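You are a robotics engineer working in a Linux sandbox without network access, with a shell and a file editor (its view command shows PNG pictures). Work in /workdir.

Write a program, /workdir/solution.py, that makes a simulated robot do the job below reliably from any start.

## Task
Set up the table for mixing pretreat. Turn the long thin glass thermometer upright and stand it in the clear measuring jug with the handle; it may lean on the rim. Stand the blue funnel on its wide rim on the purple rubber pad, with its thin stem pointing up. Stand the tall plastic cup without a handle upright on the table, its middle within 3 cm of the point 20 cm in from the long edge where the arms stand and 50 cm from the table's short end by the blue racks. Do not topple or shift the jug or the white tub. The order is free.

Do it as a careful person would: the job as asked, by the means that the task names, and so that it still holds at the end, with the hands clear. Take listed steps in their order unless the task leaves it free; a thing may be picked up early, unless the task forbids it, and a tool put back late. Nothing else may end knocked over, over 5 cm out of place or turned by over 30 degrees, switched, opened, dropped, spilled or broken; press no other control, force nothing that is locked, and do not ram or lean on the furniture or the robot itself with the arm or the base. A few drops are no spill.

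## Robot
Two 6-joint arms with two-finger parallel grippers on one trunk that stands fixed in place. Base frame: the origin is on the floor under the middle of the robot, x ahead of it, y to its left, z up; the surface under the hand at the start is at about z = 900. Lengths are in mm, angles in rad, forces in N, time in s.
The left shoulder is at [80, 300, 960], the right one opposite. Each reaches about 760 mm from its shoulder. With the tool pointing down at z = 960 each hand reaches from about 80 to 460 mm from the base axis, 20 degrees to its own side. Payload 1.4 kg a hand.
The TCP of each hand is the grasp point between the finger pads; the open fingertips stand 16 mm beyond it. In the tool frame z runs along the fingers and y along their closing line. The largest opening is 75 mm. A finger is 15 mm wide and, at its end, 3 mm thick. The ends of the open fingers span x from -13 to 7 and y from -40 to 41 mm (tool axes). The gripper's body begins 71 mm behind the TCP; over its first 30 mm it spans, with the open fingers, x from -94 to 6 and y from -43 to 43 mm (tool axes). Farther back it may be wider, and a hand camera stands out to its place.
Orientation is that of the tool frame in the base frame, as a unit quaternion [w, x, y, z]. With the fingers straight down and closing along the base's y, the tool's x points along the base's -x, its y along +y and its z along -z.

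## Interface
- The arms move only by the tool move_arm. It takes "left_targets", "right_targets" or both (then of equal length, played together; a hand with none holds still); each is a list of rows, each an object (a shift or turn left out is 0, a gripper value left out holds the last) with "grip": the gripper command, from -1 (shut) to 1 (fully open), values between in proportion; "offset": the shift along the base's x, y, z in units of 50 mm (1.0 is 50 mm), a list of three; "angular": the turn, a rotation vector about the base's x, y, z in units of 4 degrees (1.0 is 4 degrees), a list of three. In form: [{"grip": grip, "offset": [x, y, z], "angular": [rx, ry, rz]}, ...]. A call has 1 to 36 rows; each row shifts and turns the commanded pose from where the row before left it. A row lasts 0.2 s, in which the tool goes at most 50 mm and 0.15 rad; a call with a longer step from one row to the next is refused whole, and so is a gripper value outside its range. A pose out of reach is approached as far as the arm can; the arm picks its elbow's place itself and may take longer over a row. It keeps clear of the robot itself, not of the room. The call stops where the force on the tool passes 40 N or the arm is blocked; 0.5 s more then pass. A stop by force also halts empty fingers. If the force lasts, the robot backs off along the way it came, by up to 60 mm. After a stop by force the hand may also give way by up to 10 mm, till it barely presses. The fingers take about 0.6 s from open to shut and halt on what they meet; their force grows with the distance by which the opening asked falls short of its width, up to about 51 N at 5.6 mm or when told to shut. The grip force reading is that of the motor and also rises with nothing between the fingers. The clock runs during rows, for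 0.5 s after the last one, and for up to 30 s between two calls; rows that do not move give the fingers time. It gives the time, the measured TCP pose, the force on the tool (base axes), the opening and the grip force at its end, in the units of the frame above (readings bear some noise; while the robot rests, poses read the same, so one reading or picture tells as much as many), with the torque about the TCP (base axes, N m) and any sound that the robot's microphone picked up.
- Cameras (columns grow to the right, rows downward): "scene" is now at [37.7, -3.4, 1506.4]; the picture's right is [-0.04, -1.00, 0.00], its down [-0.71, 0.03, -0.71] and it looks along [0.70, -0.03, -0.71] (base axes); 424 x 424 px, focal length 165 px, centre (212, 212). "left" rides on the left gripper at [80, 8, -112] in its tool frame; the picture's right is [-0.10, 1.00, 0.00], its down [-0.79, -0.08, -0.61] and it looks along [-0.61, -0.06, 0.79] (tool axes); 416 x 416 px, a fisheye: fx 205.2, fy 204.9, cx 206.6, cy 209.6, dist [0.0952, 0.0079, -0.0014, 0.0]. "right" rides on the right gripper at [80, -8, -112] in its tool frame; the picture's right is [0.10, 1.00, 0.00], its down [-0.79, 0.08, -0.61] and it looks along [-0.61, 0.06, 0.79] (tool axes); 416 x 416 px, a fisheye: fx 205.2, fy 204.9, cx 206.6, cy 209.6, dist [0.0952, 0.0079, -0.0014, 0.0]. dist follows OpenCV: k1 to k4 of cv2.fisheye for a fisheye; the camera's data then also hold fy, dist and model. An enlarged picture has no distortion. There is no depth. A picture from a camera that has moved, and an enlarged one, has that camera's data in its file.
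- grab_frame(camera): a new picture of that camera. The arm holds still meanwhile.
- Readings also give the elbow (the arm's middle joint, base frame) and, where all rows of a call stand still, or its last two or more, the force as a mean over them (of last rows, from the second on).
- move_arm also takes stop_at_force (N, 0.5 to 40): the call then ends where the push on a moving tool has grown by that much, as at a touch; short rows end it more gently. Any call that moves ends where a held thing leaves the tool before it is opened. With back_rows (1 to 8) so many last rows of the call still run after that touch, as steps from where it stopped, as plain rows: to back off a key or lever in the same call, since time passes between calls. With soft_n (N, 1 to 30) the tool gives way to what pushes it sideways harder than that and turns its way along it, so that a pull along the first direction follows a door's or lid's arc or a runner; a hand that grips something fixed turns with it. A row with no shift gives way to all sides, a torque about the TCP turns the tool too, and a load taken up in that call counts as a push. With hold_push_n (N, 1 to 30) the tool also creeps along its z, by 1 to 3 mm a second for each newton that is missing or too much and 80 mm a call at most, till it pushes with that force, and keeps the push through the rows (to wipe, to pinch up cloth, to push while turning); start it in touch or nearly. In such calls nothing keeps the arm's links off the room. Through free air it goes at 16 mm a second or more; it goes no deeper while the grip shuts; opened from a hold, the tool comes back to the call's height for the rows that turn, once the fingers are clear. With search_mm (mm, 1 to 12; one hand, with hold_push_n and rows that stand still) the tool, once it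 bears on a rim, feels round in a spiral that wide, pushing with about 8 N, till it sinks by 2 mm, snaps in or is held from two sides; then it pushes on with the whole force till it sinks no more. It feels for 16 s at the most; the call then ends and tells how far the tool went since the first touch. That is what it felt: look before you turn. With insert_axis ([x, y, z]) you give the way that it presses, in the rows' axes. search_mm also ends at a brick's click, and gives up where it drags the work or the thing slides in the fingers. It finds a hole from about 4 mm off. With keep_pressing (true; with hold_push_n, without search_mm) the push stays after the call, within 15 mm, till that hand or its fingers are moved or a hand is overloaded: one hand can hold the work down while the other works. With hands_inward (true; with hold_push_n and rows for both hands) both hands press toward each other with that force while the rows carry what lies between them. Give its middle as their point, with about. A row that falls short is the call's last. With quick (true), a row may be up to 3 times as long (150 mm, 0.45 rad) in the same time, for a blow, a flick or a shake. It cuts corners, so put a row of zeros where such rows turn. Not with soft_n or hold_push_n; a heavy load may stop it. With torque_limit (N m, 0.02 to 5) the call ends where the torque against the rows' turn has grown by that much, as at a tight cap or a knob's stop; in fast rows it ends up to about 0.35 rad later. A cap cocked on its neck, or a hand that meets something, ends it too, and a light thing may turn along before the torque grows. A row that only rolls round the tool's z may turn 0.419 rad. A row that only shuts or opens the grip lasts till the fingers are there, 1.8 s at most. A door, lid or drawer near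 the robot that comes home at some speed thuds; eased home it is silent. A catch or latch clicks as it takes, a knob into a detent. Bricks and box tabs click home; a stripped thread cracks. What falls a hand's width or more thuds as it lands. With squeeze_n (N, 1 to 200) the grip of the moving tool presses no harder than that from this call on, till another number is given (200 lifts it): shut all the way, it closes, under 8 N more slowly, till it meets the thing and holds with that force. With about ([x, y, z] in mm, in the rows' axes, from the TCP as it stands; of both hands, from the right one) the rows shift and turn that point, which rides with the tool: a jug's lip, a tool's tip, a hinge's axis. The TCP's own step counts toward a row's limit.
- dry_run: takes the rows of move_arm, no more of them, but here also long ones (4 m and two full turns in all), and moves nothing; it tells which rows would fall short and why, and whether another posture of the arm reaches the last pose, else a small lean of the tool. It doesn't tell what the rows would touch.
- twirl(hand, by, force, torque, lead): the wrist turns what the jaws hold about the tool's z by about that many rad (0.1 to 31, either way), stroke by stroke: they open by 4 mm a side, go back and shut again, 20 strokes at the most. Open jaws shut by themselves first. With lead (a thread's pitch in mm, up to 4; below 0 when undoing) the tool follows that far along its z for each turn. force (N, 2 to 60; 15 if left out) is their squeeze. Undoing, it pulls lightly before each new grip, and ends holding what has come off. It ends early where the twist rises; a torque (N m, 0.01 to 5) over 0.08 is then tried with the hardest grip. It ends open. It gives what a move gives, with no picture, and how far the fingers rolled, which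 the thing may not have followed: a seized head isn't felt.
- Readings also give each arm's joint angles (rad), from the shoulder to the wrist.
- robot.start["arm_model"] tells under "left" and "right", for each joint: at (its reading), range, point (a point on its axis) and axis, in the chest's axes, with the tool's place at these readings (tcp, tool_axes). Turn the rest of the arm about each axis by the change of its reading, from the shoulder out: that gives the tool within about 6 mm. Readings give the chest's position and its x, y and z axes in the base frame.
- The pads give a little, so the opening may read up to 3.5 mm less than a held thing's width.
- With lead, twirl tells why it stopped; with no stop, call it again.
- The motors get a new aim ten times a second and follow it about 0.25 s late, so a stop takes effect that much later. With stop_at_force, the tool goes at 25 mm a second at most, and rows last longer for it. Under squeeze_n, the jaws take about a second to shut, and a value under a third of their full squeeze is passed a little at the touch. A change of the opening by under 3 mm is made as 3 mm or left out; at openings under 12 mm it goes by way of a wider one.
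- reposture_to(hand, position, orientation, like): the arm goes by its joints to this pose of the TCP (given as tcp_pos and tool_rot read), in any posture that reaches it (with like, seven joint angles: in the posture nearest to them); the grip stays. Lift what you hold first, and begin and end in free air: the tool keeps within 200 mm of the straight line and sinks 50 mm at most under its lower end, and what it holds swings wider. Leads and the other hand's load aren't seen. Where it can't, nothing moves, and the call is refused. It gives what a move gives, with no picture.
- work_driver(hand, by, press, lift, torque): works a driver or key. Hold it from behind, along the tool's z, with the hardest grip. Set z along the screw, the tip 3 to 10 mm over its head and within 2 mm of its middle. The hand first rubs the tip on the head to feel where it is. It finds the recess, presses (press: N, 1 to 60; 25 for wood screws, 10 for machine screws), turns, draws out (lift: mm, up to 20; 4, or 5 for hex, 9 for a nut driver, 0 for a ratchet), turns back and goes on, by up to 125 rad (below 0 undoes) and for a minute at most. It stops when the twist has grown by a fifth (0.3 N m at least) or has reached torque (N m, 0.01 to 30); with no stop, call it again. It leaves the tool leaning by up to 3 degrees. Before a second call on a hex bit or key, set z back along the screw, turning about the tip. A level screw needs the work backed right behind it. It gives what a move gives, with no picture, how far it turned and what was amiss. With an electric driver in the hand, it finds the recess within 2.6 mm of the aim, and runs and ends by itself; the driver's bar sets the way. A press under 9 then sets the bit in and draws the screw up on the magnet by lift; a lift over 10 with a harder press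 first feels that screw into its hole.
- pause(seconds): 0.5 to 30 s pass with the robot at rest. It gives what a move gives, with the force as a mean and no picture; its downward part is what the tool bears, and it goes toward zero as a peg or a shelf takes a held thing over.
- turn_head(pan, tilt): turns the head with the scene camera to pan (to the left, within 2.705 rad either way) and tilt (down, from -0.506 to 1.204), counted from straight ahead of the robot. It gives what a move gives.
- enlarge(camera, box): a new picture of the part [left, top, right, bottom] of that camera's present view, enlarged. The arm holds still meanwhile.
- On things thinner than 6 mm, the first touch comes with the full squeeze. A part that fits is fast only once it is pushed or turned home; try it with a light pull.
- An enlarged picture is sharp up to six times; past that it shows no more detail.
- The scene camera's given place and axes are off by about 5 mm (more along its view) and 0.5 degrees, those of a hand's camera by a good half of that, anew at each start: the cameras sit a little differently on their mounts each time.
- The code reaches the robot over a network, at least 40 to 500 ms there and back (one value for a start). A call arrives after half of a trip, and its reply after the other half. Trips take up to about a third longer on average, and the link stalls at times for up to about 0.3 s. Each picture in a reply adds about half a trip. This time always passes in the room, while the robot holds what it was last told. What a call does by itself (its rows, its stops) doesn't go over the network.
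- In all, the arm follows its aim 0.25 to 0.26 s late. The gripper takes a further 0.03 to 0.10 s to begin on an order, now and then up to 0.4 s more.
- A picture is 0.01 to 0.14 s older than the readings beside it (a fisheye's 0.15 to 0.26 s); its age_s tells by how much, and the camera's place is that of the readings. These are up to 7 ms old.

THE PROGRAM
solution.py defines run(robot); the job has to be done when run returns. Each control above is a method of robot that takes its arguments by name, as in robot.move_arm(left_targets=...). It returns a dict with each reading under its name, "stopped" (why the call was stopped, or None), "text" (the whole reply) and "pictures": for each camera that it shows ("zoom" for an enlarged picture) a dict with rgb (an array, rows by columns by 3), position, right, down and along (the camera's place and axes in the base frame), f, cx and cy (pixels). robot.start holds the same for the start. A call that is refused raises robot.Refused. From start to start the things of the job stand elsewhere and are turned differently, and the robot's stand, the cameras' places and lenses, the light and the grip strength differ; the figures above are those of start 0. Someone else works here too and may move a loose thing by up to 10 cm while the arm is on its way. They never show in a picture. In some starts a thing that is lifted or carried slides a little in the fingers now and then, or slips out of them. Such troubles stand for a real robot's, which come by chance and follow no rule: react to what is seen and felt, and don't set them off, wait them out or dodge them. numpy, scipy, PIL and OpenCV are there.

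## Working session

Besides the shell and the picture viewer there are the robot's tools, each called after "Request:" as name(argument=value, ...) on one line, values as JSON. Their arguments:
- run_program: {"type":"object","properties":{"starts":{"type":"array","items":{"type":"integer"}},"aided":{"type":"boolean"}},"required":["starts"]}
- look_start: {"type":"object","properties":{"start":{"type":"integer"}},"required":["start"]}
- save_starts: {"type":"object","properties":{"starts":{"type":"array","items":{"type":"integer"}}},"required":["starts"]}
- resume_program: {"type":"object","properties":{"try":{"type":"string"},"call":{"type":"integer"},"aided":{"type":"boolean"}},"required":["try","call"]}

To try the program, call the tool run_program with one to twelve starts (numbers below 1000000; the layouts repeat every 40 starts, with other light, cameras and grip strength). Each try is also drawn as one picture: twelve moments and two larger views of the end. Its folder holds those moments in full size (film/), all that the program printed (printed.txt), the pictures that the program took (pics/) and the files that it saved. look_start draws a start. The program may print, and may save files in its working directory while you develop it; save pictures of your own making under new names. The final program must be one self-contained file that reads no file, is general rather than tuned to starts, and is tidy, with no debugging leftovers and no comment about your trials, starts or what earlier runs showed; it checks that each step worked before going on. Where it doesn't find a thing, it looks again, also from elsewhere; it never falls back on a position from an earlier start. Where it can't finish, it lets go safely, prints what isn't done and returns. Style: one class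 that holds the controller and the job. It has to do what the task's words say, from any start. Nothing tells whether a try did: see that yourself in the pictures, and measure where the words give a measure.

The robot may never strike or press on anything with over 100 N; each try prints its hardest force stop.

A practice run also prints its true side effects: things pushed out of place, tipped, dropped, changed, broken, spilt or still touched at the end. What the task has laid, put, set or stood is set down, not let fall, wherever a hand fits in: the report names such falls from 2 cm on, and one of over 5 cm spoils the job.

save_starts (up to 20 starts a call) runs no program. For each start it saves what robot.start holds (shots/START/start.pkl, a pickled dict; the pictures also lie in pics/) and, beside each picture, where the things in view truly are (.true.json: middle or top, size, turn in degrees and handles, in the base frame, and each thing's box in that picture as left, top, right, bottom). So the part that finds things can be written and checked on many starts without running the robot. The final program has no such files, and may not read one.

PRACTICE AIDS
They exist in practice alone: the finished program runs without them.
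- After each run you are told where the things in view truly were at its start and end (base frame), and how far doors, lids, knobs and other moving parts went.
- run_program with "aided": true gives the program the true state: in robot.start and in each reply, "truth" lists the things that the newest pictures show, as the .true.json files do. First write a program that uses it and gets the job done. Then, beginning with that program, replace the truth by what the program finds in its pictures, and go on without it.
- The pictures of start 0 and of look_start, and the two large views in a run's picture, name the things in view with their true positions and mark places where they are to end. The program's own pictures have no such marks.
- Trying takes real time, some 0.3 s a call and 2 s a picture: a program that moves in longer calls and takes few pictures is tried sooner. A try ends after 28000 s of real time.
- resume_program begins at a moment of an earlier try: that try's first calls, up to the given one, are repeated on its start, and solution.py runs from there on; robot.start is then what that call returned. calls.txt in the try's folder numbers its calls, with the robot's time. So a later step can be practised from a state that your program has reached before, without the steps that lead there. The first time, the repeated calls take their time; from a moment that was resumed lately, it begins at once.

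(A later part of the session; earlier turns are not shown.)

Request:
run_program(starts=[5022,5023,5024,5025,5026,5027,5028,5029,5030,5031,5032,5033])

```text
start 5022: the program ran to its end; ended at 607 s after 338 calls; force stops 0; side effects: plastic cup tipped; picture: runs/054_start5022/film.png
truly, at the start (base frame, mm): lab thermometer middle [477.0, -67.0, 905.0], turned -118.0 degrees; measuring jug middle [547.0, -429.0, 972.0], turned -144.0 degrees; funnel middle [802.0, -131.0, 962.0], turned 79.0 degrees; rubber pad middle [477.0, 209.0, 906.0], turned -57.0 degrees; plastic cup middle [827.0, 170.0, 970.0], turned 42.0 degrees; white table far end top [780.0, -220.0, 900.0], turned 0.0 degrees; white ink tub middle [977.0, 41.0, 954.0], turned 60.0 degrees
truly, at the end (base frame, mm): lab thermometer middle [508.0, -419.0, 1053.0], turned -175.0 degrees; measuring jug middle [547.0, -429.0, 972.0], turned -144.0 degrees; funnel middle [470.0, 209.0, 974.0], turned 125.0 degrees; rubber pad middle [477.0, 209.0, 906.0], turned -57.0 degrees; plastic cup middle [847.0, 57.0, 941.0], turned -163.0 degrees; white table far end top [780.0, -220.0, 900.0], turned 0.0 degrees; white ink tub middle [977.0, 41.0, 954.0], turned 60.0 degrees
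Moving the funnel: the right arm stopped: stopped in row 7 (right hand): the held thing left the tool; the commanded pose is now the measured one
Moving the cup: the left arm stopped: stopped in row 7 (left hand): the held thing left the tool; the commanded pose is now the measured one
Not done: the cup does not stand on its spot

start 5023: the program ran to its end; ended at 502 s after 260 calls; force stops 0; side effects: none; picture: runs/054_start5023/film.png
truly, at the start (base frame, mm): lab thermometer middle [437.0, -204.0, 905.0], turned -132.0 degrees; measuring jug middle [501.0, -494.0, 972.0], turned -5.0 degrees; funnel middle [830.0, -271.0, 962.0], turned 62.0 degrees; rubber pad middle [516.0, 132.0, 906.0], turned -90.0 degrees; plastic cup middle [796.0, 115.0, 970.0], turned 32.0 degrees; white table far end top [680.0, -220.0, 900.0], turned 0.0 degrees; white ink tub middle [1006.0, -31.0, 954.0], turned 98.0 degrees; sleeve hoop middle [427.0, -804.0, 989.0], turned -16.0 degrees; sleeve hoop middle [443.0, -810.0, 974.0], turned 0.0 degrees
truly, at the end (base frame, mm): lab thermometer middle [439.0, -493.0, 1025.0], turned 162.0 degrees; measuring jug middle [501.0, -494.0, 972.0], turned -5.0 degrees; funnel middle [511.0, 130.0, 974.0], turned 134.0 degrees; rubber pad middle [516.0, 132.0, 906.0], turned -90.0 degrees; plastic cup middle [512.0, -207.0, 970.0], turned 12.0 degrees; white table far end top [680.0, -220.0, 900.0], turned 0.0 degrees; white ink tub middle [1006.0, -31.0, 954.0], turned 98.0 degrees
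Moving the rod: the right hand does not see the rod where it was
The table is set.

start 5024: the program ran to its end; ended at 814 s after 350 calls; force stops 0; side effects: none; picture: runs/054_start5024/film.png
truly, at the start (base frame, mm): lab thermometer middle [463.0, 9.0, 905.0], turned 77.0 degrees; measuring jug middle [662.0, -335.0, 972.0], turned -20.0 degrees; funnel middle [645.0, -52.0, 962.0], turned 96.0 degrees; rubber pad middle [619.0, 329.0, 906.0], turned -60.0 degrees; plastic cup middle [797.0, 325.0, 970.0], turned -170.0 degrees; white table far end top [780.0, -20.0, 900.0], turned 0.0 degrees; white ink tub middle [874.0, -20.0, 954.0], turned -131.0 degrees; sleeve hoop middle [527.0, -604.0, 989.0], turned -16.0 degrees; sleeve hoop middle [543.0, -610.0, 974.0], turned 0.0 degrees
truly, at the end (base frame, mm): lab thermometer middle [603.0, -316.0, 1029.0], turned -172.0 degrees; measuring jug middle [662.0, -335.0, 972.0], turned -20.0 degrees; funnel middle [610.0, 326.0, 974.0], turned 127.0 degrees; rubber pad middle [619.0, 329.0, 906.0], turned -60.0 degrees; plastic cup middle [604.0, -5.0, 970.0], turned 159.0 degrees; white ink tub middle [874.0, -20.0, 954.0], turned -131.0 degrees; bar clamp middle [422.0, -804.0, 791.0], turned 0.0 degrees
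truly, parts that move: second cuff lock turns from 0 (shut) to 100 (open) degrees: -1 at the start, -1 to -1 on the way, -1 at the end
Drawing the cup nearer: the left hand does not see the cup where it was
Drawing the cup nearer: the left hand does not see the cup where it was
Drawing the cup nearer: the left hand does not see the cup where it was
Drawing the cup nearer: the left hand does not see the cup where it was
Drawing the cup nearer: the left hand does not see the cup where it was
Drawing the cup nearer: the left hand does not see the cup where it was
Drawing the cup nearer: the left hand does not see the cup where it was
Drawing the cup nearer: the left hand does not see the cup where it was
Drawing the cup nearer: the left hand does not see the cup where it was
Drawing the cup nearer: the left hand does not see the cup where it was
Drawing the cup nearer: the left hand does not see the cup where it was
Drawing the cup nearer: the left hand does not see the cup where it was
Drawing the cup nearer: the left hand does not see the cup where it was
Drawing the cup nearer: the left hand does not see the cup where it was
The table is set.

start 5025: the program ran to its end; ended at 426 s after 236 calls; force stops 0; side effects: none; picture: runs/054_start5025/film.png
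truly, at the start (base frame, mm): lab thermometer middle [440.0, 57.0, 905.0], turned -119.0 degrees; measuring jug middle [614.0, -260.0, 972.0], turned 88.0 degrees; funnel middle [751.0, -17.0, 962.0], turned 68.0 degrees; rubber pad middle [562.0, 292.0, 906.0], turned -126.0 degrees; plastic cup middle [766.0, 395.0, 970.0], turned -133.0 degrees; white table far end top [680.0, -20.0, 900.0], turned 0.0 degrees; white ink tub middle [936.0, 2.0, 954.0], turned 94.0 degrees; sleeve hoop middle [427.0, -604.0, 989.0], turned -16.0 degrees; sleeve hoop middle [443.0, -610.0, 974.0], turned 0.0 degrees; bar clamp middle [322.0, -804.0, 791.0], turned 0.0 degrees; sleeve platen middle [473.0, -809.0, 941.0], turned 0.0 degrees
truly, at the end (base frame, mm): lab thermometer middle [561.0, -273.0, 1053.0], turned 179.0 degrees; measuring jug middle [614.0, -260.0, 972.0], turned 88.0 degrees; funnel middle [556.0, 301.0, 974.0], turned 104.0 degrees; rubber pad middle [562.0, 292.0, 906.0], turned -126.0 degrees; plastic cup middle [496.0, -5.0, 970.0], turned -155.0 degrees; white table far end top [680.0, -20.0, 900.0], turned 0.0 degrees; white ink tub middle [936.0, 2.0, 954.0], turned 94.0 degrees; sleeve hoop middle [427.0, -604.0, 989.0], turned -16.0 degrees; bar clamp middle [322.0, -804.0, 791.0], turned 0.0 degrees; sleeve hoop middle [443.0, -610.0, 974.0], turned 0.0 degrees
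truly, parts that move: second cuff lock turns from 0 (shut) to 100 (open) degrees: -1 at the start, -1 to -1 on the way, -1 at the end
Drawing the cup nearer: the left hand does not see the cup where it was
Moving the rod: the left arm stopped: stopped in row 7 (left hand): the held thing left the tool; the commanded pose is now the measured one
Moving the rod: the left arm stopped: stopped in row 8 (left hand): the held thing left the tool; the commanded pose is now the measured one
The table is set.

start 5026: the program ran to its end; ended at 628 s after 295 calls; force stops 0; side effects: none; picture: runs/054_start5026/film.png
truly, at the start (base frame, mm): lab thermometer middle [478.0, 28.0, 905.0], turned 107.0 degrees; measuring jug middle [492.0, -340.0, 972.0], turned -122.0 degrees; funnel middle [683.0, -75.0, 962.0], turned -106.0 degrees; rubber pad middle [627.0, 180.0, 906.0], turned 128.0 degrees; plastic cup middle [831.0, 288.0, 970.0], turned -80.0 degrees; white table far end top [780.0, -120.0, 900.0], turned 0.0 degrees; white ink tub middle [932.0, -11.0, 954.0], turned -90.0 degrees
truly, at the end (base frame, mm): lab thermometer middle [499.0, -276.0, 1053.0], turned 92.0 degrees; measuring jug middle [492.0, -340.0, 972.0], turned -122.0 degrees; funnel middle [628.0, 164.0, 974.0], turned -86.0 degrees; rubber pad middle [627.0, 180.0, 906.0], turned 128.0 degrees; plastic cup middle [600.0, -113.0, 970.0], turned -126.0 degrees; white table far end top [780.0, -120.0, 900.0], turned 0.0 degrees; white ink tub middle [932.0, -11.0, 954.0], turned -90.0 degrees
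The table is set.

start 5027: the program ran to its end; ended at 221 s after 115 calls; force stops 0; side effects: none; picture: runs/054_start5027/film.png
truly, at the start (base frame, mm): lab thermometer middle [421.0, -19.0, 905.0], turned 50.0 degrees; measuring jug middle [398.0, -258.0, 972.0], turned -100.0 degrees; funnel middle [666.0, -100.0, 962.0], turned -111.0 degrees; rubber pad middle [417.0, 231.0, 906.0], turned -67.0 degrees; plastic cup middle [625.0, 302.0, 970.0], turned -130.0 degrees; white table far end top [680.0, -20.0, 900.0], turned 0.0 degrees; white ink tub middle [783.0, 144.0, 954.0], turned 77.0 degrees; sleeve hoop middle [427.0, -604.0, 989.0], turned -16.0 degrees; sleeve hoop middle [443.0, -610.0, 974.0], turned 0.0 degrees; bar clamp middle [322.0, -804.0, 791.0], turned 0.0 degrees; sleeve platen middle [473.0, -809.0, 941.0], turned 0.0 degrees
truly, at the end (base frame, mm): lab thermometer middle [395.0, -188.0, 1053.0], turned 100.0 degrees; measuring jug middle [398.0, -258.0, 972.0], turned -100.0 degrees; funnel middle [418.0, 223.0, 974.0], turned -57.0 degrees; rubber pad middle [417.0, 231.0, 906.0], turned -67.0 degrees; plastic cup middle [502.0, -5.0, 970.0], turned -169.0 degrees; white table far end top [680.0, -20.0, 900.0], turned 0.0 degrees; white ink tub middle [783.0, 144.0, 954.0], turned 77.0 degrees; sleeve hoop middle [427.0, -604.0, 989.0], turned -16.0 degrees; bar clamp middle [322.0, -804.0, 791.0], turned 0.0 degrees; sleeve hoop middle [443.0, -610.0, 974.0], turned 0.0 degrees
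The table is set.

start 5028: the program ran to its end; ended at 356 s after 188 calls; force stops 0; side effects: none; picture: runs/054_start5028/film.png
truly, at the start (base frame, mm): lab thermometer middle [491.0, -91.0, 905.0], turned 48.0 degrees; measuring jug middle [668.0, -318.0, 972.0], turned 7.0 degrees; funnel middle [796.0, -84.0, 962.0], turned 141.0 degrees; rubber pad middle [566.0, 330.0, 906.0], turned 177.0 degrees; plastic cup middle [708.0, 95.0, 970.0], turned -114.0 degrees; white table far end top [730.0, -70.0, 900.0], turned 0.0 degrees; white ink tub middle [916.0, 133.0, 954.0], turned -178.0 degrees; sleeve hoop middle [477.0, -654.0, 989.0], turned -16.0 degrees; sleeve hoop middle [493.0, -660.0, 974.0], turned 0.0 degrees
truly, at the end (base frame, mm): lab thermometer middle [616.0, -284.0, 1053.0], turned 134.0 degrees; measuring jug middle [668.0, -318.0, 972.0], turned 7.0 degrees; funnel middle [557.0, 322.0, 974.0], turned -146.0 degrees; rubber pad middle [566.0, 330.0, 906.0], turned 177.0 degrees; plastic cup middle [548.0, -62.0, 970.0], turned -149.0 degrees; white table far end top [730.0, -70.0, 900.0], turned 0.0 degrees; white ink tub middle [916.0, 133.0, 954.0], turned -178.0 degrees; sleeve hoop middle [477.0, -654.0, 989.0], turned -16.0 degrees
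truly, parts that move: second cuff lock turns from 0 (shut) to 100 (open) degrees: -1 at the start, -1 to -1 on the way, -1 at the end
The table is set.

start 5029: the program ran to its end; ended at 300 s after 160 calls; force stops 0; side effects: none; picture: runs/054_start5029/film.png
truly, at the start (base frame, mm): lab thermometer middle [537.0, 73.0, 905.0], turned -38.0 degrees; measuring jug middle [561.0, -325.0, 972.0], turned 147.0 degrees; funnel middle [770.0, 162.0, 962.0], turned -102.0 degrees; rubber pad middle [563.0, 322.0, 906.0], turned -37.0 degrees; plastic cup middle [772.0, 317.0, 970.0], turned 156.0 degrees; white table far end top [830.0, -70.0, 900.0], turned 0.0 degrees; white ink tub middle [966.0, 225.0, 954.0], turned 160.0 degrees
truly, at the end (base frame, mm): lab thermometer middle [522.0, -335.0, 1053.0], turned -170.0 degrees; measuring jug middle [561.0, -325.0, 972.0], turned 147.0 degrees; funnel middle [558.0, 306.0, 974.0], turned -102.0 degrees; rubber pad middle [563.0, 322.0, 906.0], turned -37.0 degrees; plastic cup middle [649.0, -52.0, 970.0], turned 126.0 degrees; white table far end top [830.0, -70.0, 900.0], turned 0.0 degrees; white ink tub middle [966.0, 225.0, 954.0], turned 160.0 degrees
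The table is set.

start 5030: the program ran to its end; ended at 484 s after 253 calls; force stops 0; side effects: none; picture: runs/054_start5030/film.png
truly, at the start (base frame, mm): lab thermometer middle [511.0, 102.0, 905.0], turned 157.0 degrees; measuring jug middle [578.0, -228.0, 972.0], turned 166.0 degrees; funnel middle [746.0, 26.0, 962.0], turned 1.0 degrees; rubber pad middle [587.0, 327.0, 906.0], turned 92.0 degrees; plastic cup middle [758.0, 364.0, 970.0], turned 134.0 degrees; white table far end top [780.0, -20.0, 900.0], turned 0.0 degrees; white ink tub middle [938.0, -3.0, 954.0], turned 79.0 degrees; sleeve hoop middle [527.0, -604.0, 989.0], turned -16.0 degrees; sleeve hoop middle [543.0, -610.0, 974.0], turned 0.0 degrees
truly, at the end (base frame, mm): lab thermometer middle [541.0, -233.0, 1053.0], turned -173.0 degrees; measuring jug middle [578.0, -228.0, 972.0], turned 166.0 degrees; funnel middle [593.0, 328.0, 974.0], turned 49.0 degrees; rubber pad middle [587.0, 327.0, 906.0], turned 92.0 degrees; plastic cup middle [611.0, -5.0, 970.0], turned 108.0 degrees; white table far end top [780.0, -20.0, 900.0], turned 0.0 degrees; white ink tub middle [938.0, -3.0, 954.0], turned 79.0 degrees; bar clamp middle [422.0, -804.0, 791.0], turned 0.0 degrees
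Moving the rod: the right arm stopped: stopped in row 10 (right hand): the held thing left the tool; the commanded pose is now the measured one
The table is set.

start 5031: the program ran to its end; ended at 183 s after 111 calls; force stops 0; side effects: none; picture: runs/054_start5031/film.png
truly, at the start (base frame, mm): lab thermometer middle [417.0, -101.0, 905.0], turned 152.0 degrees; measuring jug middle [498.0, -327.0, 972.0], turned -51.0 degrees; funnel middle [672.0, 65.0, 962.0], turned -166.0 degrees; rubber pad middle [366.0, 274.0, 906.0], turned 174.0 degrees; plastic cup middle [652.0, 266.0, 970.0], turned 61.0 degrees; white table far end top [680.0, -120.0, 900.0], turned 0.0 degrees; white ink tub middle [854.0, 178.0, 954.0], turned 160.0 degrees; sleeve hoop middle [427.0, -704.0, 989.0], turned -16.0 degrees; sleeve hoop middle [443.0, -710.0, 974.0], turned 0.0 degrees
truly, at the end (base frame, mm): lab thermometer middle [437.0, -315.0, 1053.0], turned -176.0 degrees; measuring jug middle [498.0, -327.0, 972.0], turned -51.0 degrees; funnel middle [349.0, 266.0, 974.0], turned -150.0 degrees; rubber pad middle [366.0, 274.0, 906.0], turned 175.0 degrees; plastic cup middle [495.0, -92.0, 970.0], turned 26.0 degrees; white table far end top [680.0, -120.0, 900.0], turned 0.0 degrees; white ink tub middle [854.0, 178.0, 954.0], turned 160.0 degrees; sleeve hoop middle [427.0, -704.0, 989.0], turned -16.0 degrees; sleeve hoop middle [443.0, -710.0, 974.0], turned 0.0 degrees
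The table is set.

start 5032: the program ran to its end; ended at 235 s after 144 calls; force stops 0; side effects: none; picture: runs/054_start5032/film.png
truly, at the start (base frame, mm): lab thermometer middle [477.0, -117.0, 905.0], turned -154.0 degrees; measuring jug middle [502.0, -343.0, 972.0], turned 130.0 degrees; funnel middle [566.0, 90.0, 962.0], turned -25.0 degrees; rubber pad middle [524.0, 304.0, 906.0], turned 66.0 degrees; plastic cup middle [672.0, 267.0, 970.0], turned -103.0 degrees; white table far end top [730.0, -120.0, 900.0], turned 0.0 degrees; white ink tub middle [869.0, -5.0, 954.0], turned 67.0 degrees
truly, at the end (base frame, mm): lab thermometer middle [473.0, -390.0, 1053.0], turned -129.0 degrees; measuring jug middle [502.0, -343.0, 972.0], turned 130.0 degrees; funnel middle [527.0, 297.0, 974.0], turned 0.0 degrees; rubber pad middle [524.0, 304.0, 906.0], turned 66.0 degrees; plastic cup middle [547.0, -96.0, 970.0], turned -145.0 degrees; white ink tub middle [869.0, -5.0, 954.0], turned 67.0 degrees; sleeve hoop middle [477.0, -704.0, 989.0], turned -16.0 degrees
The table is set.

start 5033: the program ran to its end; ended at 276 s after 158 calls; force stops 0; side effects: none; picture: runs/054_start5033/film.png
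truly, at the start (base frame, mm): lab thermometer middle [446.0, -18.0, 905.0], turned -116.0 degrees; measuring jug middle [617.0, -300.0, 972.0], turned 121.0 degrees; funnel middle [663.0, 77.0, 962.0], turned -82.0 degrees; rubber pad middle [571.0, 267.0, 906.0], turned 87.0 degrees; plastic cup middle [772.0, 386.0, 970.0], turned -39.0 degrees; white table far end top [730.0, -20.0, 900.0], turned 0.0 degrees; white ink tub middle [994.0, 124.0, 954.0], turned 84.0 degrees; sleeve hoop middle [477.0, -604.0, 989.0], turned -16.0 degrees; sleeve hoop middle [493.0, -610.0, 974.0], turned 0.0 degrees
truly, at the end (base frame, mm): lab thermometer middle [573.0, -316.0, 1053.0], turned -169.0 degrees; measuring jug middle [616.0, -300.0, 972.0], turned 121.0 degrees; funnel middle [573.0, 253.0, 974.0], turned -51.0 degrees; rubber pad middle [571.0, 267.0, 906.0], turned 87.0 degrees; plastic cup middle [553.0, 1.0, 970.0], turned -40.0 degrees; white table far end top [730.0, -20.0, 900.0], turned 0.0 degrees; white ink tub middle [994.0, 124.0, 954.0], turned 84.0 degrees; bar clamp middle [372.0, -804.0, 791.0], turned 0.0 degrees; sleeve hoop middle [477.0, -604.0, 989.0], turned -16.0 degrees
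truly, parts that move: second cuff lock turns from 0 (shut) to 100 (open) degrees: -1 at the start, -1 to -1 on the way, -1 at the end
The table is set.
```

View /workdir/runs/054_start5022/film.png

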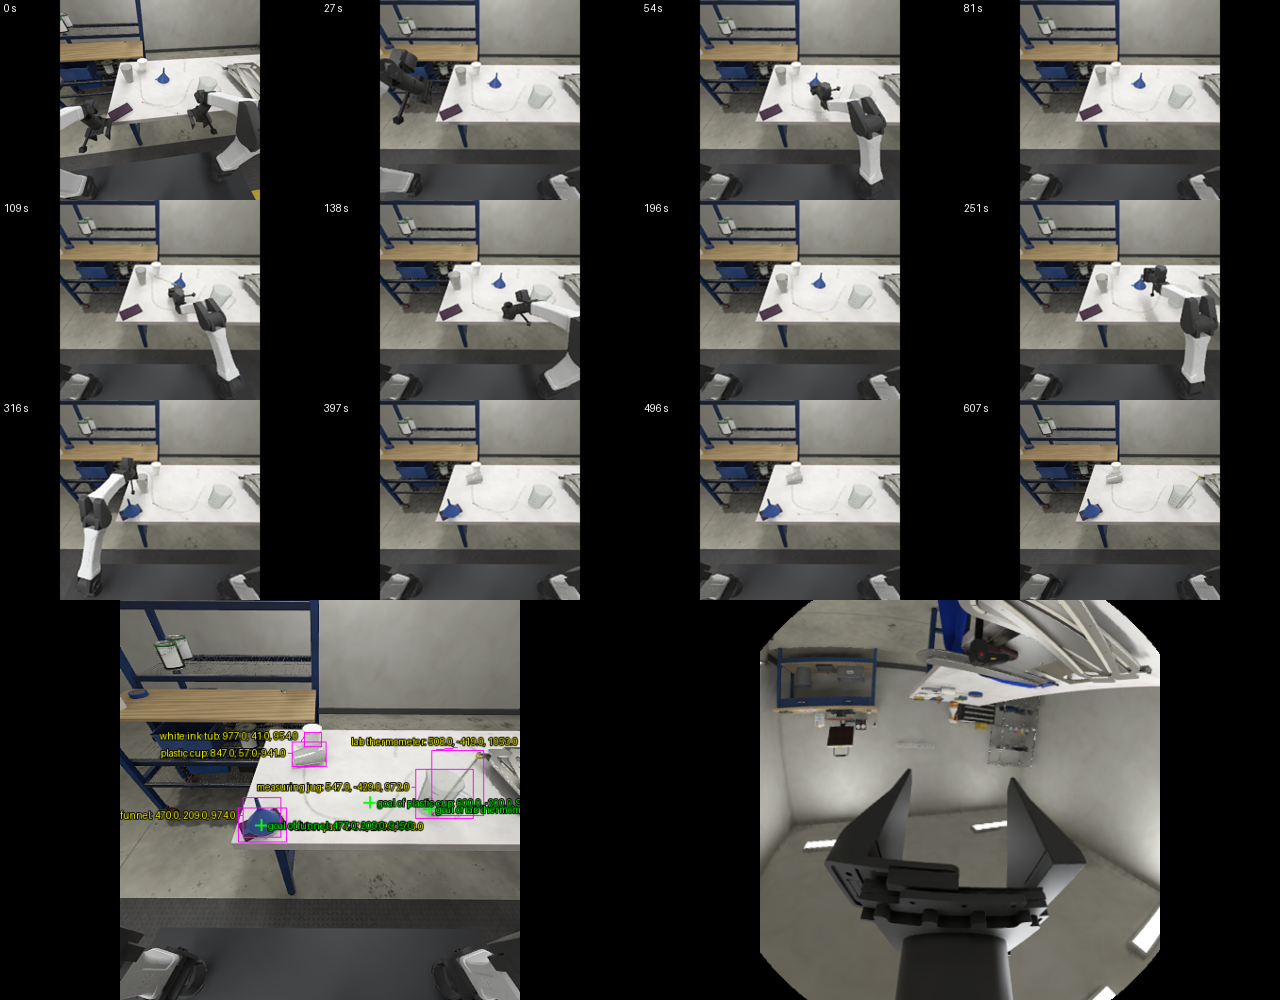

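```bash
cd /workdir && cat runs/054_start5022/printed.txt; wc -l runs/054_start5022/calls.txt; tail -n 130 runs/054_start5022/calls.txt | cut -c1-200; ls runs/054_start5022 runs/054_start5022/pics | head -30
```

```text
Moving the funnel: the right arm stopped: stopped in row 7 (right hand): the held thing left the tool; the commanded pose is now the measured one
Moving the cup: the left arm stopped: stopped in row 7 (left hand): the held thing left the tool; the commanded pose is now the measured one
Not done: the cup does not stand on its spot
338 runs/054_start5022/calls.txt
209 412.0 s grab_frame
210 413.9 s move_arm
211 415.9 s move_arm
212 417.2 s move_arm
213 417.4 s grab_frame
214 421.3 s move_arm
215 423.3 s move_arm
216 426.2 s move_arm
217 427.6 s move_arm
218 429.3 s move_arm
219 430.7 s move_arm
220 432.7 s move_arm
221 433.8 s move_arm
222 435.2 s move_arm
223 437.2 s move_arm
224 445.1 s move_arm
225 446.1 s move_arm
226 447.0 s reposture_to
227 447.3 s enlarge
228 447.7 s enlarge
229 448.1 s enlarge
230 449.7 s enlarge
231 450.0 s enlarge
232 450.3 s enlarge
233 450.7 s enlarge
234 451.1 s enlarge
235 451.4 s enlarge
236 451.7 s enlarge
237 452.1 s enlarge
238 452.5 s enlarge
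239 452.8 s enlarge
240 457.1 s move_arm
241 457.4 s grab_frame
242 460.4 s move_arm
243 460.7 s grab_frame
244 463.7 s move_arm
245 464.0 s grab_frame
246 470.6 s move_arm
247 471.6 s reposture_to
248 475.1 s move_arm
249 475.4 s grab_frame
250 478.5 s move_arm
251 478.8 s grab_frame
252 481.7 s move_arm
253 482.0 s grab_frame
254 488.8 s move_arm
255 489.8 s reposture_to
256 490.0 s enlarge
257 490.4 s enlarge
258 490.7 s enlarge
259 491.1 s enlarge
260 491.4 s enlarge
261 491.8 s enlarge
262 492.1 s enlarge
263 492.5 s enlarge
264 492.8 s enlarge
265 493.2 s enlarge
266 496.1 s move_arm
267 504.0 s move_arm
268 504.3 s grab_frame
269 506.0 s move_arm
270 506.2 s grab_frame
271 508.1 s move_arm
272 510.1 s move_arm
273 511.6 s move_arm
274 513.4 s move_arm
275 513.6 s grab_frame
276 517.5 s move_arm
277 519.5 s move_arm
278 520.4 s move_arm
279 529.1 s move_arm
280 531.6 s move_arm
281 531.9 s enlarge
282 532.2 s enlarge
283 536.8 s move_arm
284 538.8 s move_arm
285 540.2 s move_arm
286 542.0 s move_arm
287 543.1 s move_arm
288 543.3 s enlarge
289 544.8 s move_arm
290 546.4 s move_arm
291 547.6 s move_arm
292 548.5 s move_arm
293 549.7 s move_arm
294 551.0 s move_arm
295 552.4 s move_arm
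296 554.5 s move_arm
297 558.1 s move_arm
298 559.0 s reposture_to
299 559.3 s enlarge
300 559.7 s enlarge
301 560.1 s enlarge
302 561.9 s enlarge
303 562.3 s enlarge
304 562.7 s enlarge
305 563.1 s enlarge
306 563.5 s enlarge
307 563.9 s enlarge
308 564.3 s enlarge
309 564.6 s enlarge
310 565.0 s enlarge
311 565.4 s enlarge
312 565.7 s enlarge
313 570.1 s move_arm
314 570.3 s grab_frame
315 573.5 s move_arm
316 573.8 s grab_frame
317 576.8 s move_arm
318 577.0 s grab_frame
319 583.5 s move_arm
320 584.5 s reposture_to
321 588.2 s move_arm
322 588.4 s grab_frame
323 591.5 s move_arm
324 591.8 s grab_frame
325 594.7 s move_arm
326 594.9 s grab_frame
327 601.6 s move_arm
328 602.6 s reposture_to
329 602.8 s enlarge
330 603.4 s enlarge
331 603.7 s enlarge
332 604.1 s enlarge
333 604.5 s enlarge
334 604.8 s enlarge
335 605.4 s enlarge
336 605.7 s enlarge
337 606.1 s enlarge
338 606.5 s enlarge
runs/054_start5022:
calls.txt
film
film.png
pics
printed.txt
solution.py

runs/054_start5022/pics:
000_left.json
000_left.png
000_right.json
000_right.png
000_scene.json
000_scene.png
012_scene.json
012_scene.png
013_zoom.json
013_zoom.png
014_zoom.json
014_zoom.png
015_zoom.json
015_zoom.png
018_left.json
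018_left.png
023_right.json
023_right.png
028_zoom.json
028_zoom.png
029_zoom.json
```

```bash
cd /workdir && cat src/h_job.py
```

```text
    # ------------------------------------------------------------------ the job

    def within_reach(self, transfer, end):
        """Whether the arm, with the play that it has, gets to the transfer's poses at that end ('from' or 'to')."""
        name, hand = transfer['name'], transfer['hand']
        in_jug = end == 'to' and self.stands(name, transfer['place'])
        poses = self.key_poses(name, hand, transfer[end], transfer['grip'], in_jug)
        return all(self.reachable(hand, pose) for pose in poses)

    def revise(self, transfer):
        """Chooses the hand's grip anew, now that the play of its joints is known."""
        name, hand, place = transfer['name'], transfer['hand'], transfer['place']
        source, target = self.site(name, self.scene[name], self.scene), self.site(name, place, self.scene)
        options = [option for option in self.transfers(name, source, target, place) if option['hand'] == hand]
        if not options:
            raise self.Trouble(f'the {hand} hand has no room for a grip')
        transfer.update(options[0])

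    def locate(self, name, hand, doubt):
        """Finds a thing with the hand's camera, and by it where the hand truly is; the origin of the thing's frame."""
        sight = self.sight_rod(hand, doubt) if name == 'rod' else self.sight_upright(hand, name, doubt)
        if sight is None:
            raise self.Trouble(f'the {hand} hand does not see the {name} where it was')
        self.play[hand], self.scene[name] = sight
        return self.scene[name][0] if name == 'rod' else self.scene[name]

    def come_near(self, name, hand, pose, opening):
        """Takes the empty hand to short of a pose, where it sees the thing and clears it even if that was moved."""
        offsets = [(35, 35), (30, 50), (25, 70), (60, 50), (90, 50), (120, 50), (120, 80), (10, 20), (0, 0)]
        if name == 'rod':
            offsets[:0] = (25, -5), (15, 0)
        lookouts = self.joints_for(hand, np.array([self.drawn_back(hand, pose, up, back) for up, back in offsets]))
        self.open_to(hand, opening)
        for margin in (MAY_MOVE, 0):
            widened = self.cylinders_of(name, self.scene[name]) + [0, 0, margin, 0, 0]
            cylinders = np.vstack([self.obstacles(self.scene), widened])
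            for q in lookouts[self.clearance(hand, lookouts, cylinders, opening) > 0]:
                path = self.free_path(hand, self.true_joints(hand), q, cylinders, opening)
                if path is not None:
                    return self.follow(hand, path, 0.9)
        raise self.Trouble(f'no clear way for the {hand} arm')

    def line_up(self, transfer):
        """Brings the open hand before the thing, guided by its camera; the pose in which to shut it."""
        name, hand, looks = transfer['name'], transfer['hand'], 0
        for attempt in range(7):
            if looks == 0:
                waiting = self.approach(name, hand, transfer['from'] @ transfer['grip'])
                self.come_near(name, hand, waiting, OPENING[name])
            transfer['from'][:3, 3] = self.locate(name, hand, 0.2 if looks else 0.35 if attempt else 0.7)
            looks += 1
            pose = transfer['from'] @ transfer['grip']
            waiting = self.approach(name, hand, pose)
            if not (self.within_reach(transfer, 'from') and self.within_reach(transfer, 'to')):
                self.revise(transfer)
                looks = 0
            elif looks > 1 and np.linalg.norm((self.true_pose(hand) - waiting)[:3, 3]) < 6:
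                return pose
            else:
                self.settle(hand, waiting, 3.0, 2)
        raise self.Trouble(f'the {hand} hand cannot line up with the {name}')

    def touch_down(self, hand, pose):
        """Lowers the tool over a pose till the fingertips or their load bear lightly on something; whether they do."""
        for depth in range(0, 43, 6):
            before = self.true_pose(hand)[2, 3]
            self.slide(hand, self.shift(-depth * UP) @ pose, 0.1)
            height = self.true_pose(hand)[2, 3]
            if height > pose[2, 3] - depth + 5 and before - height < 1.5:
                return True
        return False

    def straddle_rod(self, transfer, pose):
        """Sets the fingertips on the table on both sides of the thermometer, and notes where along it they are."""
        hand = transfer['hand']
        self.settle(hand, self.shift(14 * UP) @ pose, 2.5, 2)
        if not self.touch_down(hand, pose):
            raise self.Trouble("the fingers don't find the table")
        height = self.true_pose(hand)[2, 3]
        slopes = (self.tool_pose(hand, self.true_joints(hand) + 0.001 * PLAY_MODES)[:, 2, 3] - height) / 0.001
        self.play[hand] = self.strayed(hand, slopes * (pose[2, 3] - height) / (slopes @ slopes))
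        transfer['from'][:3, 3] = self.locate('rod', hand, 0.3)
        along, across, _ = (np.linalg.inv(transfer['from']) @ self.true_pose(hand) - transfer['grip'])[:3, 3]
        if abs(across) > OPENING['rod'] / 2 - ROD_RADIUS:
            raise self.Trouble('the thermometer is not between the fingers')
        transfer['seen grip'] = self.shift([along, 0, 0]) @ transfer['grip']

    def pick(self, transfer):
        """Takes the thing and lifts it a little."""
        name, hand = transfer['name'], transfer['hand']
        pose = self.line_up(transfer)
        transfer['near'] = True
        if name == 'rod':
            self.straddle_rod(transfer, pose)
        else:
            self.settle(hand, pose, 1.5)
            transfer['seen grip'] = np.linalg.inv(transfer['from']) @ self.true_pose(hand)
        self.shut(hand, SQUEEZE[name])
        transfer['held'] = True
        self.settle(hand, self.lifted(name, hand, transfer['from'] @ transfer['grip']), 5.0, 2)
        self.check_hold(transfer)

    def check_hold(self, transfer):
        """Makes sure that the thing is in the hand, and notes how it sits there."""
        name, hand = transfer['name'], transfer['hand']
        seen = None if name == 'rod' else self.sight_held(hand, name, transfer['seen grip'])
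        if self.width(hand) < 3 and (seen is None or name != 'cup'):
            transfer['held'] = False
            raise self.Trouble(f'the {name} is not in the hand')
        if seen is not None:
            transfer['seen grip'] = seen

    def carry(self, transfer):
        """Takes the lifted thing to above its new place."""
        name, hand, place = transfer['name'], transfer['hand'], transfer['place']
        if not self.within_reach(transfer, 'to'):
            in_jug = self.stands(name, place)
            frames = self.frames_in_jug(place[0]) if in_jug else self.frames_at(name, place)
            cylinders = self.obstacles(self.scene, name)
            (cost,), (transfer['to'],) = self.rate(name, hand, frames, transfer['grip'][None], cylinders, in_jug)
            if not np.isfinite(cost):
                raise self.Trouble(f'the {hand} hand has no room to set it down')
        path = self.carry_path(transfer, self.scene)
        self.follow(hand, path, 0.6)
        transfer['way back'] = path[::-1]
        self.check_hold(transfer)

    def resting_pose(self, transfer, frame):
        """The tool pose that rests the held thing on its place, as upright as the arm can hold it there."""
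        name, hand, grip = transfer['name'], transfer['hand'], transfer['seen grip']
        radius = PROFILE[name][0][0] if name in PROFILE else 0.0
        for share in (1.0, 0.7, 0.4, 0.0):
            pose = self.between(frame @ transfer['grip'], frame @ grip, share)
            thing = pose @ np.linalg.inv(grip)
            pose = self.shift(frame[:3, 3] + radius * np.hypot(*thing[:2, 2]) * UP - thing[:3, 3]) @ pose
            q = self.joints_for(hand, self.shift(np.outer([-2, 14], UP)) @ pose)
            if self.clearance(hand, q, self.obstacles(self.scene, name), OPENING[name]).min() > 0:
                break
        return pose

    def set_down(self, transfer, frame):
        """Lowers the thing onto the table or the pad, and lets go."""
        hand, pose = transfer['hand'], self.resting_pose(transfer, frame)
        self.settle(hand, self.shift(14 * UP) @ pose, 3.0, 1)
        self.touch_down(hand, pose)
        self.let_go(transfer)

    def release(self, transfer, opening):
        """Eases off, so that the arm doesn't spring down on the thing, and opens the hand."""
        hand = transfer['hand']
        self.command(hand, [self.read_pose(hand)], 0.25)
        transfer['held'] = False
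        self.open_to(hand, opening)

    def let_go(self, transfer):
        """Opens the hand and draws it off the thing."""
        name, hand = transfer['name'], transfer['hand']
        self.release(transfer, OPENING[name])
        self.settle(hand, self.approach(name, hand, self.true_pose(hand)), 6.0, 2)
        transfer['near'] = False

    def stand_in_jug(self, transfer):
        """Lowers the thermometer into the jug under the scene camera's eye, and lets it lean on the rim."""
        hand, frame = transfer['hand'], transfer['to'].copy()
        outward = ROD_OFF_MIDDLE * self.unit(frame[:3, 0] * [1, 1, 0])

        def pose_for(height, share):
            frame[:3, 3] = self.scene['jug'] + (JUG_FLOOR + height) * UP + share * outward
            pose = frame @ transfer['seen grip']
            if not self.reachable(hand, pose):
                pose = self.true_pose(hand)
                pose = self.shift(frame[:3, 3] - (pose @ np.linalg.inv(transfer['seen grip']))[:3, 3]) @ pose
            return pose

        self.sight_again('jug', hand)
        for look in range(5):
            transfer['seen grip'], marks = self.sight_held_rod(hand, transfer['seen grip'], False)
            pose = pose_for(OVER_JUG, 0.0)
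            error = (self.true_pose(hand) @ np.linalg.inv(transfer['seen grip']) - frame)[:3]
            if marks and np.hypot(*error[:2, 3]) < 7 + 3 * look and np.linalg.norm(error[:, 0]) < 0.05 + 0.02 * look:
                break
            self.settle(hand, pose, 3.0, 2)
        else:
            raise self.Trouble('the thermometer does not come over the middle of the jug')
        transfer['way back'] = np.vstack([self.true_joints(hand), transfer['way back']])
        self.settle(hand, pose_for(22, 0.4), 3.0, 1)
        if not self.touch_down(hand, pose_for(4, 0.4)) or self.width(hand) < 3:
            raise self.Trouble("the thermometer does not come down on the jug's floor")
        self.command(hand, [self.read_pose(hand)], 0.25)
        height = (self.true_pose(hand) @ np.linalg.inv(transfer['seen grip']))[2, 3] - TABLE_Z - JUG_FLOOR
        felt_grip = self.shift([height, 0, 0]) @ transfer['seen grip']
        transfer['seen grip'], marks = self.sight_held_rod(hand, felt_grip, True)
        share = 1.0 if marks == 2 else 0.7
        self.slide(hand, self.shift(14 * UP) @ self.true_pose(hand))
        self.settle(hand, pose_for(10, share), 2.0, 2)
        self.settle(hand, pose_for(0, share), 2.0, 2)
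        self.release(transfer, 14)
        transfer['near'] = False
        for opening in (24, MAX_OPENING):
            self.open_to(hand, opening)
        ways = [self.true_pose(hand) @ self.shift([0, 0, -back]) for back in (100, 85, 65, 45)]
        self.slide(hand, next((way for way in ways if self.reachable(hand, way)), ways[0]), 0.4)

    def swing_rod(self, transfer, frame):
        """Takes the held thermometer to a frame, if there is a clear way; whether it did."""
        hand, grip = transfer['hand'], transfer['seen grip']
        path = self.low_path(hand, self.true_joints(hand), self.joints_for(hand, frame @ grip),
                             self.obstacles(self.scene, 'rod'), self.load('rod', grip))
        if path is not None:
            self.follow(hand, path, 0.6)
            transfer['way back'] = np.vstack([path[::-1], *transfer.get('way back', ())])
        return path is not None

    def rake(self, transfer):
        """Draws a thing that the fingers don't reach nearer with the held thermometer."""
        name, hand = transfer['raked'], transfer['hand']
        _, (rake,) = self.rate_rakes(name, hand, transfer['seen grip'][None])
        if rake is None or not self.swing_rod(transfer, rake[0][0]):
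            raise self.Trouble(f'it does not get behind the {name}')
        track, _, place = rake
        if self.sight_again(name, hand) > 12:
            raise self.Trouble(f'the {name} has moved')
        transfer['seen grip'], marks = self.sight_held_rod(hand, transfer['seen grip'], False)
        if not marks:
            raise self.Trouble('it does not show in the hand')
        for frame, pace in zip(track, (0.25, 0.25, 0.12, 0.15, 0.25)):
            self.slide(hand, frame @ transfer['seen grip'], pace)
        self.scene[name] = place

    def lay_aside(self, transfer):
        """Lays the held thermometer back where it was or, if there is no room now, on another free place."""
        hand, cylinders = transfer['hand'], self.obstacles(self.scene, 'rod')
        for place in itertools.chain([self.scene['rod']], self.stopovers('rod', self.scene)):
            (cost,), (frame,) = self.rate('rod', hand, self.frames_at('rod', place), transfer['grip'][None], cylinders)
            fits = np.isfinite(cost) and self.room_for('rod', place, self.scene) > 0
            if fits and self.swing_rod(transfer, self.lifted('rod', hand, frame)):
                transfer['place'] = place
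                return self.set_down(transfer, frame)
        raise self.Trouble('there is no free place for it')

    def put_back(self, transfer):
        """Returns a thing that is still in the hand to where it was taken."""
        hand = transfer['hand']
        if 'way back' in transfer:
            self.follow(hand, self.through([self.true_joints(hand), *transfer['way back']], 0.04), 0.6)
        self.set_down(transfer, transfer['from'])

    def recover(self, transfer):
        """After trouble: sets down what is still held, frees the fingers and takes the hand home."""
        name, hand = transfer['name'], transfer['hand']
        if transfer.get('held') and (name == 'cup' or self.width(hand) > 3):
            self.back_out(self.put_back, transfer)
        if transfer.get('near'):
            self.back_out(self.let_go, transfer)
        self.back_out(self.go_home, hand)

    def back_out(self, step, subject):
        try:
            step(subject)
        except self.mishaps as trouble:
            print(f'While backing out: {trouble}')

    def make(self, transfer):
        """Takes one thing to its new place; after trouble, that grip is trusted less."""
        name, hand = transfer['name'], transfer['hand']
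        try:
            self.pick(transfer)
            if 'raked' in transfer:
                self.rake(transfer)
                self.lay_aside(transfer)
            elif self.stands(name, transfer['place']):
                self.carry(transfer)
                self.stand_in_jug(transfer)
            else:
                self.carry(transfer)
                self.set_down(transfer, transfer['to'])
            self.scene[name] = transfer['place']
            self.laid[name].append(transfer['place'])
            self.go_home(hand)
        except self.mishaps as trouble:
            print(f'Moving the {name}: {trouble}')
            self.mistrust[name, hand][transfer['number']] += 1.5
            self.recover(transfer)

    def draw_nearer(self, sweep):
        """Sweeps a far thing a little nearer, guided by the hand's camera."""
        name, hand, side = sweep['name'], sweep['hand'], sweep['side']
        try:
            self.come_near(name, hand, sweep['poses'][0], 0)
            for look in range(2):
                self.locate(name, hand, 0.2 if look else 0.7)
                sweep = self.best_sweep(name, hand, (side,))
                if sweep is None:
                    self.sweep_limit[name] = self.remoteness(self.scene[name])[0] - 8
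                    raise self.Trouble(f'the {hand} hand does not get beside it')
                self.slide(hand, sweep['poses'][look])
            for pose, pace in zip(sweep['poses'][2:], (0.1, 0.12, 0.3)):
                self.slide(hand, pose, pace)
            self.go_home(hand)
        except self.mishaps as trouble:
            print(f'Drawing the {name} nearer: {trouble}')
            self.recover({'name': name, 'hand': hand})

    def choose(self, names):
        """The next transfer for these things; the thermometer stays out of the jug while it may be needed as a rake."""
        far = tuple(name for name in names if name in FAR and self.remoteness(self.scene[name])[0] > FAR[name] + 10)
        if far and 'rod' in names:
            others = tuple(name for name in names if name not in (*far, 'rod'))
            if transfer := self.next_rake(far) or self.next_transfer(others):
                return transfer
        return self.next_transfer(names)

    def work(self):
        """Makes one step after the other, with a new look at the table after each."""
        transfers, sweeps = dict.fromkeys(TASKS, MAX_TRANSFERS), dict.fromkeys(FAR, MAX_SWEEPS)
        gauged = {hand: self.gauge(hand) for hand in SIDE}
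        while True:
            self.play = dict(gauged)
            self.survey()
            names = tuple(name for name in TASKS if transfers[name] > 0 and name in self.scene
                          and not self.is_done(name))
            if sweep := self.next_sweep([name for name in names if sweeps.get(name)]):
                sweeps[sweep['name']] -= 1
                self.draw_nearer(sweep)
            elif transfer := self.choose(names):
                transfers[transfer['name']] -= 1
                self.make(transfer)
            else:
                return

    def run(self):
        try:
            self.wake()
            self.face_table()
            self.work()
        except self.mishaps as trouble:
            print(f'Giving up: {trouble}')
        undone = [text for name, text in TASKS.items() if not self.is_done(name)]
        print('Not done: ' + '; '.join(undone) if undone else 'The table is set.')


def run(robot):
    PretreatTable(robot).run()
```

```bash
cd /workdir && sed -n 150,212p runs/054_start5022/calls.txt | tr '\n' ';'; echo; ls runs/054_start5022/pics/*.png | sed 's/.*\///' | tr '\n' ' '; ls runs/054_start5022/film
```

```text
150 328.3 s move_arm;151 329.2 s move_arm;152 331.0 s move_arm;153 332.9 s move_arm;154 334.5 s move_arm;155 336.1 s move_arm;156 337.5 s move_arm;157 339.1 s move_arm;158 340.5 s move_arm;159 341.8 s move_arm;160 342.8 s move_arm;161 344.2 s move_arm;162 346.1 s move_arm;163 347.1 s move_arm;164 352.8 s move_arm;165 353.8 s reposture_to;166 354.1 s enlarge;167 354.4 s enlarge;168 354.8 s enlarge;169 356.4 s enlarge;170 356.8 s enlarge;171 357.1 s enlarge;172 357.5 s enlarge;173 357.8 s enlarge;174 358.2 s enlarge;175 358.6 s enlarge;176 358.9 s enlarge;177 359.3 s enlarge;178 359.6 s enlarge;179 363.9 s move_arm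;180 364.2 s grab_frame;181 367.2 s move_arm;182 367.5 s grab_frame;183 370.6 s move_arm;184 370.9 s grab_frame;185 377.5 s move_arm;186 378.4 s reposture_to;187 382.2 s move_arm;188 382.4 s grab_frame;189 385.6 s move_arm;190 385.9 s grab_frame;191 388.9 s move_arm;192 389.2 s grab_frame;193 395.5 s move_arm;194 396.5 s reposture_to;195 396.8 s enlarge;196 397.1 s enlarge;197 397.5 s enlarge;198 397.8 s enlarge;199 398.2 s enlarge;200 398.6 s enlarge;201 398.9 s enlarge;202 399.3 s enlarge;203 399.7 s enlarge;204 400.0 s enlarge;205 403.2 s move_arm;206 409.8 s move_arm;207 410.0 s grab_frame;208 411.7 s move_arm;209 412.0 s grab_frame;210 413.9 s move_arm;211 415.9 s move_arm;212 417.2 s move_arm;
000_left.png 000_right.png 000_scene.png 012_scene.png 013_zoom.png 014_zoom.png 015_zoom.png 018_left.png 023_right.png 028_zoom.png 029_zoom.png 030_zoom.png 034_right.png 036_right.png 046_zoom.png 047_zoom.png 048_zoom.png 053_right.png 055_right.png 061_right.png 067_zoom.png 068_zoom.png 089_zoom.png 090_zoom.png 091_zoom.png 095_left.png 097_left.png 106_zoom.png 107_zoom.png 108_zoom.png 112_right.png 117_right.png 121_right.png 135_zoom.png 136_zoom.png 137_zoom.png 141_right.png 143_right.png 151_right.png 153_right.png 163_zoom.png 164_zoom.png 165_zoom.png 169_left.png 171_left.png 180_left.png 200_zoom.png 201_zoom.png 202_zoom.png 203_zoom.png 204_zoom.png 205_zoom.png 206_zoom.png 207_zoom.png 208_zoom.png 209_zoom.png 210_zoom.png 211_zoom.png 212_zoom.png 214_left.png 216_left.png 218_left.png 223_right.png 225_right.png 227_right.png 230_zoom.png 231_zoom.png 232_zoom.png 234_zoom.png 235_zoom.png 236_zoom.png 237_zoom.png 238_zoom.png 239_zoom.png 240_zoom.png 243_right.png 245_right.png 249_right.png 265_zoom.png 266_zoom.png 267_zoom.png 268_zoom.png 269_zoom.png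 270_zoom.png 271_zoom.png 272_zoom.png 273_zoom.png 274_zoom.png 275_zoom.png 276_zoom.png 277_zoom.png 279_left.png 281_left.png 283_left.png 288_right.png 290_right.png 292_right.png 295_zoom.png 296_zoom.png 297_zoom.png 298_zoom.png 299_zoom.png 300_zoom.png 301_zoom.png 302_zoom.png 303_zoom.png 304_zoom.png 308_right.png 310_right.png 315_right.png 322_zoom.png 323_zoom.png 329_zoom.png 341_zoom.png 342_zoom.png 343_zoom.png 344_zoom.png 345_zoom.png 346_zoom.png 347_zoom.png 348_zoom.png 349_zoom.png 350_zoom.png 351_zoom.png 352_zoom.png 353_zoom.png 354_zoom.png 356_left.png 358_left.png 360_left.png 365_right.png 367_right.png 369_right.png 372_zoom.png 373_zoom.png 374_zoom.png 375_zoom.png 376_zoom.png 377_zoom.png 378_zoom.png 379_zoom.png 380_zoom.png 381_zoom.png 00_0s.png
01_27s.png
02_54s.png
03_81s.png
04_109s.png
05_138s.png
06_196s.png
07_251s.png
08_316s.png
09_397s.png
10_496s.png
11_607s.png
```

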